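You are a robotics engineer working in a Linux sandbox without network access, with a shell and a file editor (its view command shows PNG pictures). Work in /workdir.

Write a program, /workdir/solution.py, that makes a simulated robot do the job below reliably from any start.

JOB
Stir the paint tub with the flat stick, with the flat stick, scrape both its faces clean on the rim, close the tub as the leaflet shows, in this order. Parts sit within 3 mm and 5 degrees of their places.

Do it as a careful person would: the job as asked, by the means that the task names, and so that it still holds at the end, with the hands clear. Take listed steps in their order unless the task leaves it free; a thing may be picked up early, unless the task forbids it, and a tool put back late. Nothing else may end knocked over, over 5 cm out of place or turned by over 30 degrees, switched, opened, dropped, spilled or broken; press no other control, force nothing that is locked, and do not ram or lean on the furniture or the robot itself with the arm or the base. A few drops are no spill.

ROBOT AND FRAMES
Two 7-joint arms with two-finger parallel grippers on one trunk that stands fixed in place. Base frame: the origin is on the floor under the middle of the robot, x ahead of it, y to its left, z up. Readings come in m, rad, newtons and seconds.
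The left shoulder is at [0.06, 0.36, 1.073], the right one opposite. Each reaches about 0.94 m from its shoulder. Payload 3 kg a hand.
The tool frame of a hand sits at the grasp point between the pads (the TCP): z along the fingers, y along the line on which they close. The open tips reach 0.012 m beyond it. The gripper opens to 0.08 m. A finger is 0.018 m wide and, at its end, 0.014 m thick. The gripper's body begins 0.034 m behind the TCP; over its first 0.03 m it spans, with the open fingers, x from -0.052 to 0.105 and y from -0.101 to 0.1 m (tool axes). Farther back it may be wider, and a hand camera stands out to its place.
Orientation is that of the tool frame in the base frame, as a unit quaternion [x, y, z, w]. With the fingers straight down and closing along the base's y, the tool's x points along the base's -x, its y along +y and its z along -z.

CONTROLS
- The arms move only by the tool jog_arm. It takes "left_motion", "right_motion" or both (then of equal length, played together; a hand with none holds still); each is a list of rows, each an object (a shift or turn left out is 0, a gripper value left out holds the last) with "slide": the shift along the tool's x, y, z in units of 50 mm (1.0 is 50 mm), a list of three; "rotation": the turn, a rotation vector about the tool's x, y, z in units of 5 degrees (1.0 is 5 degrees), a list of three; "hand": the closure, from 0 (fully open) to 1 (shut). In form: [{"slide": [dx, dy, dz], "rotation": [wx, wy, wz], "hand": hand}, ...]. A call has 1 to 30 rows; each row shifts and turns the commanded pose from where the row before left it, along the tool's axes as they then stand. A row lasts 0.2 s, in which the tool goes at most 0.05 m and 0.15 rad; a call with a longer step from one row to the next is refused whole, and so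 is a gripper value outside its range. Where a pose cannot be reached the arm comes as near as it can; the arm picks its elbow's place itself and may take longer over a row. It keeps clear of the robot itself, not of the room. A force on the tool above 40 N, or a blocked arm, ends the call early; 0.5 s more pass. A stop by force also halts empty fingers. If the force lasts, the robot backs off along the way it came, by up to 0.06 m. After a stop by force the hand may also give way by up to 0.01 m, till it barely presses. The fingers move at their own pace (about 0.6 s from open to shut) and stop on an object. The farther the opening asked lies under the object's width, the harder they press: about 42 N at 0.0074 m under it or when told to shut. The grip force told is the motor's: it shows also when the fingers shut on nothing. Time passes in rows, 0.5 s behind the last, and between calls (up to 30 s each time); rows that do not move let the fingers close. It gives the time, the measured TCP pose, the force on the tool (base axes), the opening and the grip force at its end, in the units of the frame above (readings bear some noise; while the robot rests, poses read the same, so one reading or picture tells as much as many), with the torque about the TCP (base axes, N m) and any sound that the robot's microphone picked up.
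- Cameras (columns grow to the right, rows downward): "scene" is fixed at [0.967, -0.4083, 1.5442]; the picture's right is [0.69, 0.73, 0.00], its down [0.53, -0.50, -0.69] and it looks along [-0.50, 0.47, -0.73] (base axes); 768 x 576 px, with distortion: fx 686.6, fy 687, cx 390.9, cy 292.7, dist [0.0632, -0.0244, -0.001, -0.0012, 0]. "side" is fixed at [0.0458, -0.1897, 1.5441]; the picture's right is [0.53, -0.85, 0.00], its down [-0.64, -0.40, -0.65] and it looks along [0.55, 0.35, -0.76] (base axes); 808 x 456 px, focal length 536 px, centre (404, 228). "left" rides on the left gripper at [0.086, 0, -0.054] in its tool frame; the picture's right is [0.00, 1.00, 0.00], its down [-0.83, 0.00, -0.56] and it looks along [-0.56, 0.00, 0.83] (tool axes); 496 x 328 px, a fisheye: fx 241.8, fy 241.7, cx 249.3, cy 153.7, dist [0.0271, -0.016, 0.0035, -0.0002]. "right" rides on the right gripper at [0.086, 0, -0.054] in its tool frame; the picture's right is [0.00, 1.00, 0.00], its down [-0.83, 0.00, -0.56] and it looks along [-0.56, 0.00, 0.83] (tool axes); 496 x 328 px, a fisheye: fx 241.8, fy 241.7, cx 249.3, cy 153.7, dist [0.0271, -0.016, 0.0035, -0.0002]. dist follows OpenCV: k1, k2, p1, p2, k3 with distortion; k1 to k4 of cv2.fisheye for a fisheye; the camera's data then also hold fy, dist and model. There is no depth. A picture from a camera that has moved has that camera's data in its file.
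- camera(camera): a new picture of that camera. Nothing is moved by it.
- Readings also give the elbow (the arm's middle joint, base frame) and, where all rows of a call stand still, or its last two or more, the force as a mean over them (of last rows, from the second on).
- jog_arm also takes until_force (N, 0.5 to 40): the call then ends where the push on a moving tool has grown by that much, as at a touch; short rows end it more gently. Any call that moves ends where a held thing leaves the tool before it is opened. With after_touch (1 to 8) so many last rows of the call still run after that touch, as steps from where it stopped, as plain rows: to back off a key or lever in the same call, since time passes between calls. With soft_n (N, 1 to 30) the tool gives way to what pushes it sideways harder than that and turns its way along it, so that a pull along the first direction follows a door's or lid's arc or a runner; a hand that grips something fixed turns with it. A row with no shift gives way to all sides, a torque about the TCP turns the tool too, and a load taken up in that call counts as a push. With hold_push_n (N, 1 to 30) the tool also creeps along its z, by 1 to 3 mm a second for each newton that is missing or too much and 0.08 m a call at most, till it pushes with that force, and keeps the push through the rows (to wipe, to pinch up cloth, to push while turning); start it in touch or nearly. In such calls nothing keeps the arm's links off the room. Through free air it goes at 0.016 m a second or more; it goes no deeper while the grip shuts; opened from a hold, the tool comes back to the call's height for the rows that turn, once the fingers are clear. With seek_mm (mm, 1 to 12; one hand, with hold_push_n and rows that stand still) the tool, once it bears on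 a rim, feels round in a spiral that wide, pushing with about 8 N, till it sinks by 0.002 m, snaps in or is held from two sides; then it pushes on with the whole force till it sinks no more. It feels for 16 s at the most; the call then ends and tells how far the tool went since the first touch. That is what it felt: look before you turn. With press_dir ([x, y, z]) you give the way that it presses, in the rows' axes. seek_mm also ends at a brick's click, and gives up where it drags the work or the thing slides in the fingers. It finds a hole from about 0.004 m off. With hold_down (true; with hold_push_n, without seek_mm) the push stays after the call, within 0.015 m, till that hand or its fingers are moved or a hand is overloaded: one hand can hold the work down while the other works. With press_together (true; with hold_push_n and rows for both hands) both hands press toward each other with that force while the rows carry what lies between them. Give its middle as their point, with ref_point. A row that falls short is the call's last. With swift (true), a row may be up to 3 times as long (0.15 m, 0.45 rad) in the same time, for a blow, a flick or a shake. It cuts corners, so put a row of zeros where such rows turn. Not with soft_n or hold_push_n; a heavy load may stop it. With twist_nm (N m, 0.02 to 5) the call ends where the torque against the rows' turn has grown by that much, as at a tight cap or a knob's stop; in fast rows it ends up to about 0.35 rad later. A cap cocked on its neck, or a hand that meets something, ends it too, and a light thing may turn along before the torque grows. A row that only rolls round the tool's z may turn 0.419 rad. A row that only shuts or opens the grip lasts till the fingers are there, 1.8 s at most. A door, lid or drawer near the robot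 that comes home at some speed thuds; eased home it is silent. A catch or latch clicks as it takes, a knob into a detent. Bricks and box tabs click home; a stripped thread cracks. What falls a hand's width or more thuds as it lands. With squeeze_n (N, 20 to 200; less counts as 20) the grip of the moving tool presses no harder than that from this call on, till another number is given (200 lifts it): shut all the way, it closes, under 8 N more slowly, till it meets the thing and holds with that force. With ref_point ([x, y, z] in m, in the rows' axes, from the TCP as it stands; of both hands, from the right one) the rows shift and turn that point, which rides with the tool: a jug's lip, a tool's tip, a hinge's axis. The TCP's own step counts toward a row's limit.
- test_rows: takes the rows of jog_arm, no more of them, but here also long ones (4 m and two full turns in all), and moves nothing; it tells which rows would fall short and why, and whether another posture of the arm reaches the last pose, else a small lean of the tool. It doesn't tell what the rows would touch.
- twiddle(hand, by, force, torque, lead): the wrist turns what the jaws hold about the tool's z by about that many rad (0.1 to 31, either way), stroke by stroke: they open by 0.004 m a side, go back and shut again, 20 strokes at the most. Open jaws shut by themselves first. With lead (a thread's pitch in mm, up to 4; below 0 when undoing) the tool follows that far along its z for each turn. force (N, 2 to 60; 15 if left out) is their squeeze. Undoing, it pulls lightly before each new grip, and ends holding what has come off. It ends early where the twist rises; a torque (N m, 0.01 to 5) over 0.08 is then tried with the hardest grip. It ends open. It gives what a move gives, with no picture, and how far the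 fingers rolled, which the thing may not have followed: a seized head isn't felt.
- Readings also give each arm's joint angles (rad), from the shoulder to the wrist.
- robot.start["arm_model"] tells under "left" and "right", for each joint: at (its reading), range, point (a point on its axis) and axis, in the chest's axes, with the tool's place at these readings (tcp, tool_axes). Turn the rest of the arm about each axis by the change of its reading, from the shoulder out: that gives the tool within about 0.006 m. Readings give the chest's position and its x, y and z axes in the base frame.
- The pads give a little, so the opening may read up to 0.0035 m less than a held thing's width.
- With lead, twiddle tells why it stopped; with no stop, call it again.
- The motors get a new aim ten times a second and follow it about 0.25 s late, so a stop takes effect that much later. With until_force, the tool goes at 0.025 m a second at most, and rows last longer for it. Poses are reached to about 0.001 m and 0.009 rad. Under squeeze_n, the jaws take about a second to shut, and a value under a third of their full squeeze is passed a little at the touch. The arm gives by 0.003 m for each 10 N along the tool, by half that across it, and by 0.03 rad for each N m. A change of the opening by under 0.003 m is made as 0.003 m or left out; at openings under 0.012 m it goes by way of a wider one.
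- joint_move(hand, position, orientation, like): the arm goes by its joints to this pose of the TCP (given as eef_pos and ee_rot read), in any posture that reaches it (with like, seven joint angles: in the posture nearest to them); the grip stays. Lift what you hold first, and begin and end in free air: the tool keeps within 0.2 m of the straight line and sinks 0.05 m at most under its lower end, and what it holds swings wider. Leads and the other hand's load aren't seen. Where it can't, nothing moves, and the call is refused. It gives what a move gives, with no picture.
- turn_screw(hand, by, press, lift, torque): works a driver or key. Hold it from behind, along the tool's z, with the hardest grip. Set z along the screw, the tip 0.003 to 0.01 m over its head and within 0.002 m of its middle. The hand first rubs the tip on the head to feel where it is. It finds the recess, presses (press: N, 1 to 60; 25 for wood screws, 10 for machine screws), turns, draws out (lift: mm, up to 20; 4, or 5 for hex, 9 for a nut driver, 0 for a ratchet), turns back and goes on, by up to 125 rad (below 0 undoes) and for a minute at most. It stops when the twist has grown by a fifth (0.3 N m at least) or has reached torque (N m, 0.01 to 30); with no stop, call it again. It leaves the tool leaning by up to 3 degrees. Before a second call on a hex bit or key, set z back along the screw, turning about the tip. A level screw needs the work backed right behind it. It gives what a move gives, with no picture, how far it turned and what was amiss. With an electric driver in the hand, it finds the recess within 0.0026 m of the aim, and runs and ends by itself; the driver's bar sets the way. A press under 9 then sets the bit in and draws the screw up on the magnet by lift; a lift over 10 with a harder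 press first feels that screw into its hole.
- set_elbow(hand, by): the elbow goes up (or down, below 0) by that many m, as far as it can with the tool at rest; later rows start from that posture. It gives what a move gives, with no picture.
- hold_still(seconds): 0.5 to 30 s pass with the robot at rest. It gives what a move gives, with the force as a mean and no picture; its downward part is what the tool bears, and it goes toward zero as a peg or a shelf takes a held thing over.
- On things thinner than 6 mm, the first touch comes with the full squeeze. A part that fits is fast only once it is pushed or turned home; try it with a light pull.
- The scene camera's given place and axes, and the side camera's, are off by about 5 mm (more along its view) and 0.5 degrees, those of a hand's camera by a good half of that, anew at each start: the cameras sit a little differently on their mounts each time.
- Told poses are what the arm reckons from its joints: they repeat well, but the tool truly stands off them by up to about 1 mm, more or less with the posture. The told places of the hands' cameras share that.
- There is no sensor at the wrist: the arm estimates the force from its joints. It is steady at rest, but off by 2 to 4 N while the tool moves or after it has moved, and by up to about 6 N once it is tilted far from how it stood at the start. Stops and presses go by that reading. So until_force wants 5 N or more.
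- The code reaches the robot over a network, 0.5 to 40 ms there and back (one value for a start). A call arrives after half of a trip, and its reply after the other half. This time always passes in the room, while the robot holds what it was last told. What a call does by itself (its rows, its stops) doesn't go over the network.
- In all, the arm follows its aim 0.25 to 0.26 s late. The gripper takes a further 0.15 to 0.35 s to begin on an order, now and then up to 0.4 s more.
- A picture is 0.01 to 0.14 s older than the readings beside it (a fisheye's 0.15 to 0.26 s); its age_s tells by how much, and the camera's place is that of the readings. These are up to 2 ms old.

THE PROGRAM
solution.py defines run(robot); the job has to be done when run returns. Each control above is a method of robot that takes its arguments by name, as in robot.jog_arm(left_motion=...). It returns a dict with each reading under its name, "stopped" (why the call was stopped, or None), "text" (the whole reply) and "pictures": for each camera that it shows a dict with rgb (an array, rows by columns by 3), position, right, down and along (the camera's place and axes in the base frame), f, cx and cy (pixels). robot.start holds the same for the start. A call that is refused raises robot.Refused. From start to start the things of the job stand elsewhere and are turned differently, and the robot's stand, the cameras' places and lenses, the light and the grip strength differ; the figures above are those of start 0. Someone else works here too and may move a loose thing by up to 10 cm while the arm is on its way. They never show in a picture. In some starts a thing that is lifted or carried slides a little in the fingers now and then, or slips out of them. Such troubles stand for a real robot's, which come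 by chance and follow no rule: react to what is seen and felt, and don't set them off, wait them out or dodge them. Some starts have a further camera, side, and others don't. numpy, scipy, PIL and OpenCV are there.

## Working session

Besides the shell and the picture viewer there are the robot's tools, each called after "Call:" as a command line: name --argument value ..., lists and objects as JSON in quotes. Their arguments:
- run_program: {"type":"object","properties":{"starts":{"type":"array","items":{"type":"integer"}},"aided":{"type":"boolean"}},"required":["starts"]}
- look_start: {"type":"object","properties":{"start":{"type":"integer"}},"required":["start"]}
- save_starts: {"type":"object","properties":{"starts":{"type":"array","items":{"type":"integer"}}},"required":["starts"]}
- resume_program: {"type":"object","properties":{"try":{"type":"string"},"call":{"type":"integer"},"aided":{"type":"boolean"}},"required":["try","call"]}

Start 0 reads:
time_s: 0.0
left_eef_pos: [0.4972, 0.2825, 1.1007]
left_ee_rot: [0.0, 1.0, 0.0, 0.0]
left_force: [0.0, 0.0, 0.0]
left_moment: [0.0, 0.0, 0.0]
left_width: 0.08
left_grasp_force: 0.1
left_joint angles: [0.094, -0.337, 0.075, 2.351, 0.028, 1.126, 0.152]
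left_elbow: [0.033, 0.3559, 1.3979]
right_eef_pos: [0.4827, -0.2064, 1.0654]
right_ee_rot: [0.003, 1.0, 0.001, 0.0]
right_force: [0.0, 0.0, 0.0]
right_moment: [0.0, 0.0, 0.0]
right_width: 0.08
right_grasp_force: 0.1
right_joint angles: [0.185, -0.29, 0.155, 2.398, 0.054, 1.03, 0.312]
right_elbow: [0.0459, -0.3501, 1.3991]
chest position: [0.0, -0.0, 1.073]
chest axes: [[1.0, 0.0, 0.0], [0.0, 1.0, 0.0], [0.0, 0.0, 1.0]]
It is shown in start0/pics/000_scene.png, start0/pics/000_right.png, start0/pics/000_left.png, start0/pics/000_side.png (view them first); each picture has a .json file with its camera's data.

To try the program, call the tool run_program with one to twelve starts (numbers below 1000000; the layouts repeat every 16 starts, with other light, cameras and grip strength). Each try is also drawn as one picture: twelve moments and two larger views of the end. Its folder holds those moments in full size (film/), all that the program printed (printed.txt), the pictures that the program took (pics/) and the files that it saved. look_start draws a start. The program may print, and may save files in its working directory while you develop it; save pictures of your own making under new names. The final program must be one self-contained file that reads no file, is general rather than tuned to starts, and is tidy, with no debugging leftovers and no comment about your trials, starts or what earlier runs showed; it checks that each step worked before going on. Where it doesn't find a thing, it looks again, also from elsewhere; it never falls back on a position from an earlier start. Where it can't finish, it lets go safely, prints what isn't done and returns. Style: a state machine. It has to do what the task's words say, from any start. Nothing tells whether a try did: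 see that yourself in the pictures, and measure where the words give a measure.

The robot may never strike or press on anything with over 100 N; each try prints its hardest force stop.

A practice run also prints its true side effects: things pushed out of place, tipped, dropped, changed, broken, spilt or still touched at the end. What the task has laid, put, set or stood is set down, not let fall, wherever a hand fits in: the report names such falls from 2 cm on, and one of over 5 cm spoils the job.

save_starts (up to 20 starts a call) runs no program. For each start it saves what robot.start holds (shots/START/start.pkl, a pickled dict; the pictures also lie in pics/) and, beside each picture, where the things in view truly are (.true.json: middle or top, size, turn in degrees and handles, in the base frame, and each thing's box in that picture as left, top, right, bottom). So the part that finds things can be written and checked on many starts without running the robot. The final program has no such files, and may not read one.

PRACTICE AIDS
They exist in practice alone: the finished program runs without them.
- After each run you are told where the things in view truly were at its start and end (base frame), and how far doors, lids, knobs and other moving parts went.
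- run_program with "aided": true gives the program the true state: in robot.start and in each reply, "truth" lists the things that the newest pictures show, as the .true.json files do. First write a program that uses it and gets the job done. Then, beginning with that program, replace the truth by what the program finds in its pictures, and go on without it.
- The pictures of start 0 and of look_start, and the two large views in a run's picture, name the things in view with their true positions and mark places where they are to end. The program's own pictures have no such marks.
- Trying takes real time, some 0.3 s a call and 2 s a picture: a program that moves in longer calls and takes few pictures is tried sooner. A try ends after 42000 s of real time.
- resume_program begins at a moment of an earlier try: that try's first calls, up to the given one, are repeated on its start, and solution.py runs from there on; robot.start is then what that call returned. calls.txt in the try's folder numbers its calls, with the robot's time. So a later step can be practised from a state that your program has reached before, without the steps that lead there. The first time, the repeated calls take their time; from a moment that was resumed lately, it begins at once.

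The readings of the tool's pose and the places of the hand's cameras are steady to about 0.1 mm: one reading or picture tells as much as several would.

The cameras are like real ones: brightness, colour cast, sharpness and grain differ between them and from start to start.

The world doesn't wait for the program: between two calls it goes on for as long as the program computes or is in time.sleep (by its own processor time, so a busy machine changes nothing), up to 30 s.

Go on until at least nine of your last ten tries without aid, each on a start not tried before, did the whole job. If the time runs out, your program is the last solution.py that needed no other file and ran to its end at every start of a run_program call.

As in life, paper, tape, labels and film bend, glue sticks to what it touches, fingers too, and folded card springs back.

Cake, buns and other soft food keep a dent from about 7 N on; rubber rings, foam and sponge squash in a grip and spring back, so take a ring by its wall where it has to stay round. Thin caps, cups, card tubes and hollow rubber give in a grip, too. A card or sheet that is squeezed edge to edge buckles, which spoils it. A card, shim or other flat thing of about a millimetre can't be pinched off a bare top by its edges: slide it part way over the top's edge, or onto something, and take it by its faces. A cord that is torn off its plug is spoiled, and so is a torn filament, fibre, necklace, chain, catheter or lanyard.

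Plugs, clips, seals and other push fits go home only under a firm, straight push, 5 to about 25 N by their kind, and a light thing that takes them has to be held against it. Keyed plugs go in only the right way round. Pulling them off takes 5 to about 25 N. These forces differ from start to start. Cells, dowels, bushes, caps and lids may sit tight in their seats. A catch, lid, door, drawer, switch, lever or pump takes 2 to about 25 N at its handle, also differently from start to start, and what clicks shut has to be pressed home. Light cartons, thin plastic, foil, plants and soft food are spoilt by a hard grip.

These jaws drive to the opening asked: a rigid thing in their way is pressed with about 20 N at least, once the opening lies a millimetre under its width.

```bash
cd /workdir; ls -laR . | head -50; for f in start0/pics/*.json; do echo $f; cat $f; echo; done
```

```text
.:
total 16
drwxr-xr-x  4 agent agent 4096 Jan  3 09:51 .
drwxr-xr-x 22 root  root  4096 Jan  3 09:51 ..
drwxr-xr-x  2 agent agent 4096 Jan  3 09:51 pics
drwxr-xr-x  3 agent agent 4096 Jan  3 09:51 start0

./pics:
total 8
drwxr-xr-x 2 agent agent 4096 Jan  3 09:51 .
drwxr-xr-x 4 agent agent 4096 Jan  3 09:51 ..

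./start0:
total 12
drwxr-xr-x 3 agent agent 4096 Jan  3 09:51 .
drwxr-xr-x 4 agent agent 4096 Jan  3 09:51 ..
drwxr-xr-x 2 agent agent 4096 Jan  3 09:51 pics

./start0/pics:
total 1696
drwxr-xr-x 2 agent agent   4096 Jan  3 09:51 .
drwxr-xr-x 3 agent agent   4096 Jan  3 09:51 ..
-rw-r--r-- 1 agent agent    269 Jan  1  1970 000_left.json
-rw-r--r-- 1 agent agent 232315 Jan  1  1970 000_left.png
-rw-r--r-- 1 agent agent    270 Jan  1  1970 000_right.json
-rw-r--r-- 1 agent agent 259588 Jan  1  1970 000_right.png
-rw-r--r-- 1 agent agent    276 Jan  1  1970 000_scene.json
-rw-r--r-- 1 agent agent 668092 Jan  1  1970 000_scene.png
-rw-r--r-- 1 agent agent    199 Jan  1  1970 000_side.json
-rw-r--r-- 1 agent agent 543243 Jan  1  1970 000_side.png
start0/pics/000_left.json
{"position": [0.4123, 0.2826, 1.1544], "right": [-0.0, 1.0, -0.0018], "down": [0.8266, 0.001, 0.5627], "along": [0.5627, -0.0014, -0.8266], "f": 241.8, "cx": 249.3, "cy": 153.7, "fy": 241.7, "dist": [0.0271, -0.016, 0.0035, -0.0002], "model": "fisheye", "age_s": 0.207}
start0/pics/000_right.json
{"position": [0.396, -0.2064, 1.1192], "right": [0.007, 1.0, 0.0001], "down": [0.8269, -0.0058, 0.5623], "along": [0.5623, -0.0038, -0.827], "f": 241.8, "cx": 249.3, "cy": 153.7, "fy": 241.7, "dist": [0.0271, -0.016, 0.0035, -0.0002], "model": "fisheye", "age_s": 0.197}
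start0/pics/000_scene.json
{"position": [0.967, -0.4083, 1.5442], "right": [0.6867, 0.7269, 0.0], "down": [0.5283, -0.4991, -0.6868], "along": [-0.4993, 0.4717, -0.7268], "f": 686.6, "cx": 390.9, "cy": 292.7, "fy": 687.0, "dist": [0.0632, -0.0244, -0.001, -0.0012, 0], "model": "radial", "age_s": 0.081}
start0/pics/000_side.json
{"position": [0.0458, -0.1897, 1.5441], "right": [0.5333, -0.8459, 0.0], "down": [-0.6412, -0.4043, -0.6522], "along": [0.5517, 0.3478, -0.7581], "f": 535.6, "cx": 404.0, "cy": 228.0, "age_s": 0.122}
```

View /workdir/start0/pics/000_scene.png

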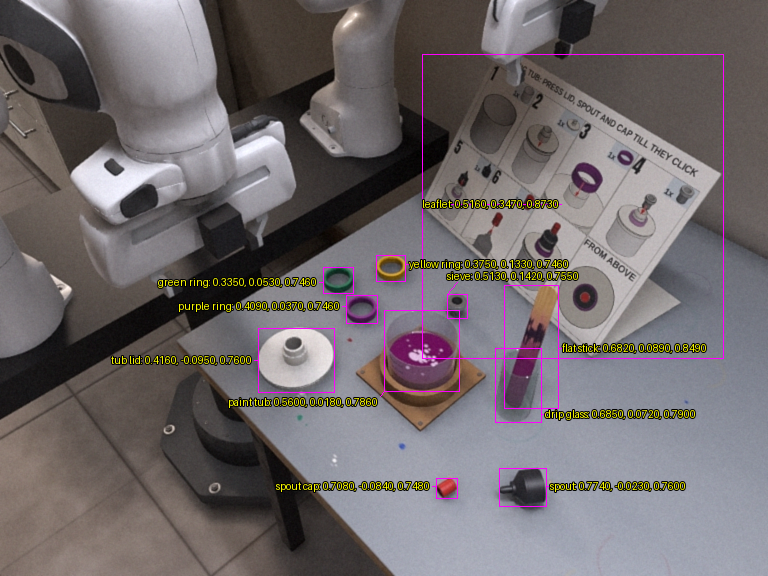

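View /workdir/start0/pics/000_right.png

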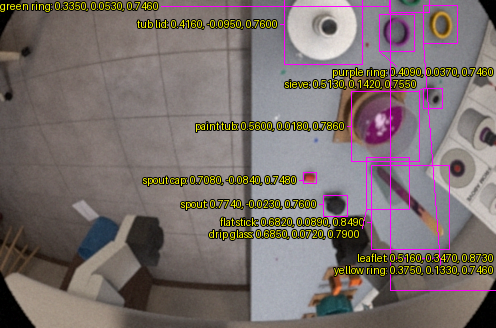

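View /workdir/start0/pics/000_left.png

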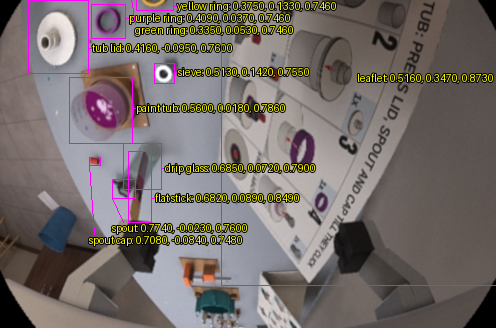

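View /workdir/start0/pics/000_side.png

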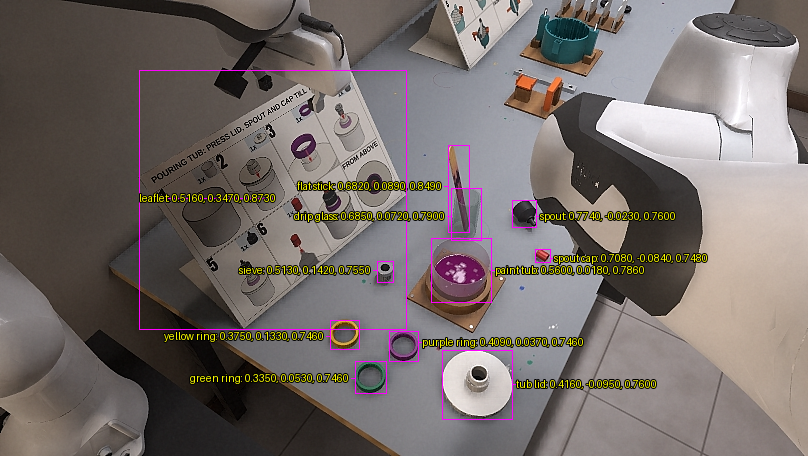

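Call:
save_starts --starts '[0,1,2,3,4,5,6,7,8,9,10,11,12,13,14,15]'

```text
shots/0: start.pkl, pics/000_scene.true.json, pics/000_right.true.json, pics/000_left.true.json, pics/000_side.true.json
shots/1: start.pkl, pics/000_scene.true.json, pics/000_right.true.json, pics/000_left.true.json, pics/000_side.true.json
shots/2: start.pkl, pics/000_scene.true.json, pics/000_right.true.json, pics/000_left.true.json, pics/000_side.true.json
shots/3: start.pkl, pics/000_scene.true.json, pics/000_right.true.json, pics/000_left.true.json, pics/000_side.true.json
shots/4: start.pkl, pics/000_scene.true.json, pics/000_right.true.json, pics/000_left.true.json, pics/000_side.true.json
shots/5: start.pkl, pics/000_scene.true.json, pics/000_right.true.json, pics/000_left.true.json, pics/000_side.true.json
shots/6: start.pkl, pics/000_scene.true.json, pics/000_right.true.json, pics/000_left.true.json, pics/000_side.true.json
shots/7: start.pkl, pics/000_scene.true.json, pics/000_right.true.json, pics/000_left.true.json, pics/000_side.true.json
shots/8: start.pkl, pics/000_scene.true.json, pics/000_right.true.json, pics/000_left.true.json, pics/000_side.true.json
shots/9: start.pkl, pics/000_scene.true.json, pics/000_right.true.json, pics/000_left.true.json, pics/000_side.true.json
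shots/10: start.pkl, pics/000_scene.true.json, pics/000_right.true.json, pics/000_left.true.json, pics/000_side.true.json
shots/11: start.pkl, pics/000_scene.true.json, pics/000_right.true.json, pics/000_left.true.json, pics/000_side.true.json
shots/12: start.pkl, pics/000_scene.true.json, pics/000_right.true.json, pics/000_left.true.json, pics/000_side.true.json
shots/13: start.pkl, pics/000_scene.true.json, pics/000_right.true.json, pics/000_left.true.json, pics/000_side.true.json
shots/14: start.pkl, pics/000_scene.true.json, pics/000_right.true.json, pics/000_left.true.json, pics/000_side.true.json
shots/15: start.pkl, pics/000_scene.true.json, pics/000_right.true.json, pics/000_left.true.json, pics/000_side.true.json
```

```bash
cd /workdir; ls -R shots | head -40; nproc; free -g; python3 -c "import cv2, scipy, numpy, sys; print(cv2.__version__, scipy.__version__, numpy.__version__, sys.version)"; pip list 2>/dev/null
```

```text
shots:
0
1
10
11
12
13
14
15
2
3
4
5
6
7
8
9

shots/0:
pics
start.pkl

shots/0/pics:
000_left.json
000_left.png
000_left.true.json
000_right.json
000_right.png
000_right.true.json
000_scene.json
000_scene.png
000_scene.true.json
000_side.json
000_side.png
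000_side.true.json

shots/1:
pics
start.pkl

2
               total        used        free      shared  buff/cache   available
Mem:               3           0           3           0           0           3
Swap:              0           0           0
4.12.0 1.16.1 2.3.5 3.13.15 (main, Aug  5 2026, 12:25:43) [GCC 15.3.0]
```

```bash
cd /workdir; cat shots/0/pics/000_scene.true.json; echo; cat shots/0/pics/000_side.true.json; echo; python3 -c "
import pickle
s=pickle.load(open('shots/0/start.pkl','rb'))
for k,v in s.items():
    if k=='pictures':
        for c,p in v.items(): print(c,{a:(b if a!='rgb' else b.shape) for a,b in p.items()})
    else: print(k,':',v)
"
```

```text
{"time_s": 0.0, "things": [{"name": "flat stick", "centre": [0.682, 0.089, 0.849], "size": [0.2, 0.025, 0.002], "yaw": -80.0, "tilt": 76, "foot_top_z": [0.752, 0.946], "box": [504, 285, 558, 408]}, {"name": "paint tub", "centre": [0.56, 0.018, 0.786], "size": [0.1, 0.1, 0.08], "yaw": 0.0, "tilt": 0, "foot_top_z": [0.746, 0.826], "box": [384, 310, 459, 391]}, {"name": "purple ring", "centre": [0.409, 0.037, 0.746], "size": [0.048, 0.048, 0.013], "yaw": 7.0, "tilt": 0, "foot_top_z": [0.74, 0.753], "box": [346, 295, 377, 323]}, {"name": "sieve", "centre": [0.513, 0.142, 0.755], "size": [0.03, 0.03, 0.03], "yaw": -89.0, "tilt": 0, "foot_top_z": [0.74, 0.77], "box": [447, 294, 467, 318]}, {"name": "tub lid", "centre": [0.416, -0.095, 0.76], "size": [0.109, 0.109, 0.041], "yaw": 171.0, "tilt": 0, "foot_top_z": [0.74, 0.781], "box": [258, 328, 334, 392]}, {"name": "spout", "centre": [0.774, -0.023, 0.76], "size": [0.041, 0.041, 0.051], "yaw": -125.0, "tilt": 90, "foot_top_z": [0.74, 0.781], "box": [499, 468, 546, 506]}, {"name": "spout cap", "centre": [0.708, -0.084, 0.748], "size": [0.017, 0.017, 0.021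], "yaw": 80.0, "tilt": 90, "foot_top_z": [0.74, 0.757], "box": [436, 478, 457, 498]}, {"name": "leaflet", "centre": [0.516, 0.347, 0.873], "size": [0.42, 0.193, 0.265], "yaw": -9.0, "tilt": 0, "foot_top_z": [0.74, 1.005], "box": [422, 54, 723, 358]}, {"name": "yellow ring", "centre": [0.375, 0.133, 0.746], "size": [0.048, 0.048, 0.013], "yaw": 0.0, "tilt": 0, "foot_top_z": [0.74, 0.753], "box": [376, 255, 405, 281]}, {"name": "drip glass", "centre": [0.685, 0.072, 0.79], "size": [0.048, 0.048, 0.1], "yaw": 10.0, "tilt": 0, "foot_top_z": [0.74, 0.84], "box": [495, 348, 541, 422]}, {"name": "green ring", "centre": [0.335, 0.053, 0.746], "size": [0.048, 0.048, 0.013], "yaw": 0.0, "tilt": 0, "foot_top_z": [0.74, 0.753], "box": [323, 267, 353, 293]}]}
{"time_s": 0.0, "things": [{"name": "flat stick", "centre": [0.682, 0.089, 0.849], "size": [0.2, 0.025, 0.002], "yaw": -80.0, "tilt": 76, "foot_top_z": [0.752, 0.946], "box": [448, 145, 469, 232]}, {"name": "paint tub", "centre": [0.56, 0.018, 0.786], "size": [0.1, 0.1, 0.08], "yaw": 0.0, "tilt": 0, "foot_top_z": [0.746, 0.826], "box": [431, 238, 491, 302]}, {"name": "purple ring", "centre": [0.409, 0.037, 0.746], "size": [0.048, 0.048, 0.013], "yaw": 7.0, "tilt": 0, "foot_top_z": [0.74, 0.753], "box": [389, 331, 418, 361]}, {"name": "sieve", "centre": [0.513, 0.142, 0.755], "size": [0.03, 0.03, 0.03], "yaw": -89.0, "tilt": 0, "foot_top_z": [0.74, 0.77], "box": [377, 261, 393, 282]}, {"name": "tub lid", "centre": [0.416, -0.095, 0.76], "size": [0.109, 0.109, 0.041], "yaw": 171.0, "tilt": 0, "foot_top_z": [0.74, 0.781], "box": [442, 350, 512, 419]}, {"name": "spout", "centre": [0.774, -0.023, 0.76], "size": [0.041, 0.041, 0.051], "yaw": -125.0, "tilt": 90, "foot_top_z": [0.74, 0.781], "box": [512, 200, 536, 227]}, {"name": "spout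 cap", "centre": [0.708, -0.084, 0.748], "size": [0.017, 0.017, 0.021], "yaw": 80.0, "tilt": 90, "foot_top_z": [0.74, 0.757], "box": [535, 249, 550, 262]}, {"name": "leaflet", "centre": [0.516, 0.347, 0.873], "size": [0.42, 0.193, 0.265], "yaw": -9.0, "tilt": 0, "foot_top_z": [0.74, 1.005], "box": [139, 70, 406, 329]}, {"name": "yellow ring", "centre": [0.375, 0.133, 0.746], "size": [0.048, 0.048, 0.013], "yaw": 0.0, "tilt": 0, "foot_top_z": [0.74, 0.753], "box": [330, 320, 359, 349]}, {"name": "drip glass", "centre": [0.685, 0.072, 0.79], "size": [0.048, 0.048, 0.1], "yaw": 10.0, "tilt": 0, "foot_top_z": [0.74, 0.84], "box": [451, 188, 481, 240]}, {"name": "green ring", "centre": [0.335, 0.053, 0.746], "size": [0.048, 0.048, 0.013], "yaw": 0.0, "tilt": 0, "foot_top_z": [0.74, 0.753], "box": [355, 361, 386, 393]}]}
stopped : None
text : time_s: 0.0
left_eef_pos: [0.4972, 0.2825, 1.1007]
left_ee_rot: [0.0, 1.0, 0.0, 0.0]
left_force: [0.0, 0.0, 0.0]
left_moment: [0.0, 0.0, 0.0]
left_width: 0.08
left_grasp_force: 0.1
left_joint angles: [0.094, -0.337, 0.075, 2.351, 0.028, 1.126, 0.152]
left_elbow: [0.033, 0.3559, 1.3979]
right_eef_pos: [0.4827, -0.2064, 1.0654]
right_ee_rot: [0.003, 1.0, 0.001, 0.0]
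right_force: [0.0, 0.0, 0.0]
right_moment: [0.0, 0.0, 0.0]
right_width: 0.08
right_grasp_force: 0.1
right_joint angles: [0.185, -0.29, 0.155, 2.398, 0.054, 1.03, 0.312]
right_elbow: [0.0459, -0.3501, 1.3991]
chest position: [0.0, -0.0, 1.073]
chest axes: [[1.0, 0.0, 0.0], [0.0, 1.0, 0.0], [0.0, 0.0, 1.0]]
time_s : 0.0
left_eef_pos : [0.4972, 0.2825, 1.1007]
left_ee_rot : [0.0, 1.0, 0.0, 0.0]
left_force : [0.0, 0.0, 0.0]
left_moment : [0.0, 0.0, 0.0]
left_width : 0.08
left_grasp_force : 0.1
left_joint angles : [0.094, -0.337, 0.075, 2.351, 0.028, 1.126, 0.152]
left_elbow : [0.033, 0.3559, 1.3979]
right_eef_pos : [0.4827, -0.2064, 1.0654]
right_ee_rot : [0.003, 1.0, 0.001, 0.0]
right_force : [0.0, 0.0, 0.0]
right_moment : [0.0, 0.0, 0.0]
right_width : 0.08
right_grasp_force : 0.1
right_joint angles : [0.185, -0.29, 0.155, 2.398, 0.054, 1.03, 0.312]
right_elbow : [0.0459, -0.3501, 1.3991]
chest position : [0.0, -0.0, 1.073]
chest axes : [[1.0, 0.0, 0.0], [0.0, 1.0, 0.0], [0.0, 0.0, 1.0]]
scene {'position': array([ 0.967 , -0.4083,  1.5442]), 'right': array([0.6867, 0.7269, 0.    ]), 'down': array([ 0.5283, -0.4991, -0.6868]), 'along': array([-0.4993,  0.4717, -0.7268]), 'f': 686.6, 'cx': 390.9, 'cy': 292.7, 'fy': 687.0, 'dist': array([ 0.0632, -0.0244, -0.001 , -0.0012,  0.    ]), 'model': 'radial', 'age_s': 0.081, 'rgb': (576, 768, 3)}
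right {'position': array([ 0.396 , -0.2064,  1.1192]), 'right': array([7.e-03, 1.e+00, 1.e-04]), 'down': array([ 0.8269, -0.0058,  0.5623]), 'along': array([ 0.5623, -0.0038, -0.827 ]), 'f': 241.8, 'cx': 249.3, 'cy': 153.7, 'fy': 241.7, 'dist': array([ 0.0271, -0.016 ,  0.0035, -0.0002]), 'model': 'fisheye', 'age_s': 0.197, 'rgb': (328, 496, 3)}
left {'position': array([0.4123, 0.2826, 1.1544]), 'right': array([-0.    ,  1.    , -0.0018]), 'down': array([0.8266, 0.001 , 0.5627]), 'along': array([ 0.5627, -0.0014, -0.8266]), 'f': 241.8, 'cx': 249.3, 'cy': 153.7, 'fy': 241.7, 'dist': array([ 0.0271, -0.016 ,  0.0035, -0.0002]), 'model': 'fisheye', 'age_s': 0.207, 'rgb': (328, 496, 3)}
side {'position': array([ 0.0458, -0.1897,  1.5441]), 'right': array([ 0.5333, -0.8459,  0.    ]), 'down': array([-0.6412, -0.4043, -0.6522]), 'along': array([ 0.5517,  0.3478, -0.7581]), 'f': 535.6, 'cx': 404.0, 'cy': 228.0, 'age_s': 0.122, 'rgb': (456, 808, 3)}
arm_model : {'left': {'at': [0.09407, -0.3372, 0.0747, 2.35148, 0.02758, 1.12644, 0.15237], 'range': [[-2.86234, 2.86234], [-1.72788, 1.72788], [-2.86234, 2.86234], [0.10472, 3.03687], [-2.86234, 2.86234], [-0.57596, 3.12414], [-3.64774, 2.07694]], 'point': [[0.06, 0.36, 0.0], [0.06, 0.36, 0.0], [-0.0441, 0.3698, 0.2982], [0.0327, 0.3564, 0.3254], [0.41, 0.296, 0.2348], [0.41, 0.296, 0.2348], [0.497, 0.2826, 0.1278]], 'axis': [[0.0, 0.0, -1.0], [0.0939, 0.9956, 0.0], [0.3293, -0.0311, -0.9437], [0.1637, 0.9862, 0.0247], [-0.8924, 0.1374, 0.4298], [0.1521, 0.9884, -0.0003], [0.0, 0.0003, 1.0]], 'slides': [False, False, False, False, False, False, False], 'tcp': [0.497, 0.2826, 0.0278], 'tool_axes': [[-1.0, 0.0003, 0.0], [0.0003, 1.0, -0.0003], [0.0, -0.0003, -1.0]]}, 'right': {'at': [0.18413, -0.28938, 0.15551, 2.39773, 0.05393, 1.03062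, 0.31276], 'range': [[-2.86234, 2.86234], [-1.72788, 1.72788], [-2.86234, 2.86234], [0.10472, 3.03687], [-2.86234, 2.86234], [-0.57596, 3.12414], [-3.64774, 2.07694]], 'point': [[0.06, -0.36, 0.0], [0.06, -0.36, 0.0], [-0.0287, -0.3765, 0.3029], [0.0458, -0.3496, 0.3261], [0.3988, -0.2333, 0.1993], [0.3988, -0.2333, 0.1993], [0.4827, -0.2066, 0.0923]], 'axis': [[0.0, 0.0, 1.0], [-0.1832, 0.9831, 0.0], [-0.2806, -0.0523, 0.9584], [-0.3269, 0.944, -0.0442], [0.8176, 0.259, -0.5143], [-0.3009, 0.9536, 0.0019], [-0.0006, 0.0019, -1.0]], 'slides': [False, False, False, False, False, False, False], 'tcp': [0.4826, -0.2065, -0.0077], 'tool_axes': [[-1.0, 0.0071, 0.0006], [0.0071, 1.0, 0.0019], [-0.0006, 0.0019, -1.0]]}}
```

```bash
cd /workdir; mkdir -p my; python3 -c "
import cv2,numpy as np,pickle
for g in range(4):
    ims=[]
    for i in range(4*g,4*g+4):
        s=pickle.load(open(f'shots/{i}/start.pkl','rb'))
        im=np.ascontiguousarray(s['pictures']['scene']['rgb'][:,:,::-1])
        print(i,im.shape,list(s['pictures']))
        im=cv2.resize(im,(768,576))
        cv2.putText(im,str(i),(10,30),0,1,(0,255,0),2)
        ims.append(im)
    cv2.imwrite(f'my/scenes{g}.png',np.vstack([np.hstack(ims[:2]),np.hstack(ims[2:])]))
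"
```

```text
0 (576, 768, 3) ['scene', 'right', 'left', 'side']
1 (576, 768, 3) ['scene', 'right', 'left', 'side']
2 (576, 768, 3) ['scene', 'right', 'left', 'side']
3 (576, 768, 3) ['scene', 'right', 'left', 'side']
4 (576, 768, 3) ['scene', 'right', 'left', 'side']
5 (576, 768, 3) ['scene', 'right', 'left', 'side']
6 (576, 768, 3) ['scene', 'right', 'left', 'side']
7 (576, 768, 3) ['scene', 'right', 'left', 'side']
8 (576, 768, 3) ['scene', 'right', 'left', 'side']
9 (576, 768, 3) ['scene', 'right', 'left', 'side']
10 (576, 768, 3) ['scene', 'right', 'left', 'side']
11 (576, 768, 3) ['scene', 'right', 'left', 'side']
12 (576, 768, 3) ['scene', 'right', 'left', 'side']
13 (576, 768, 3) ['scene', 'right', 'left', 'side']
14 (576, 768, 3) ['scene', 'right', 'left', 'side']
15 (576, 768, 3) ['scene', 'right', 'left', 'side']
```

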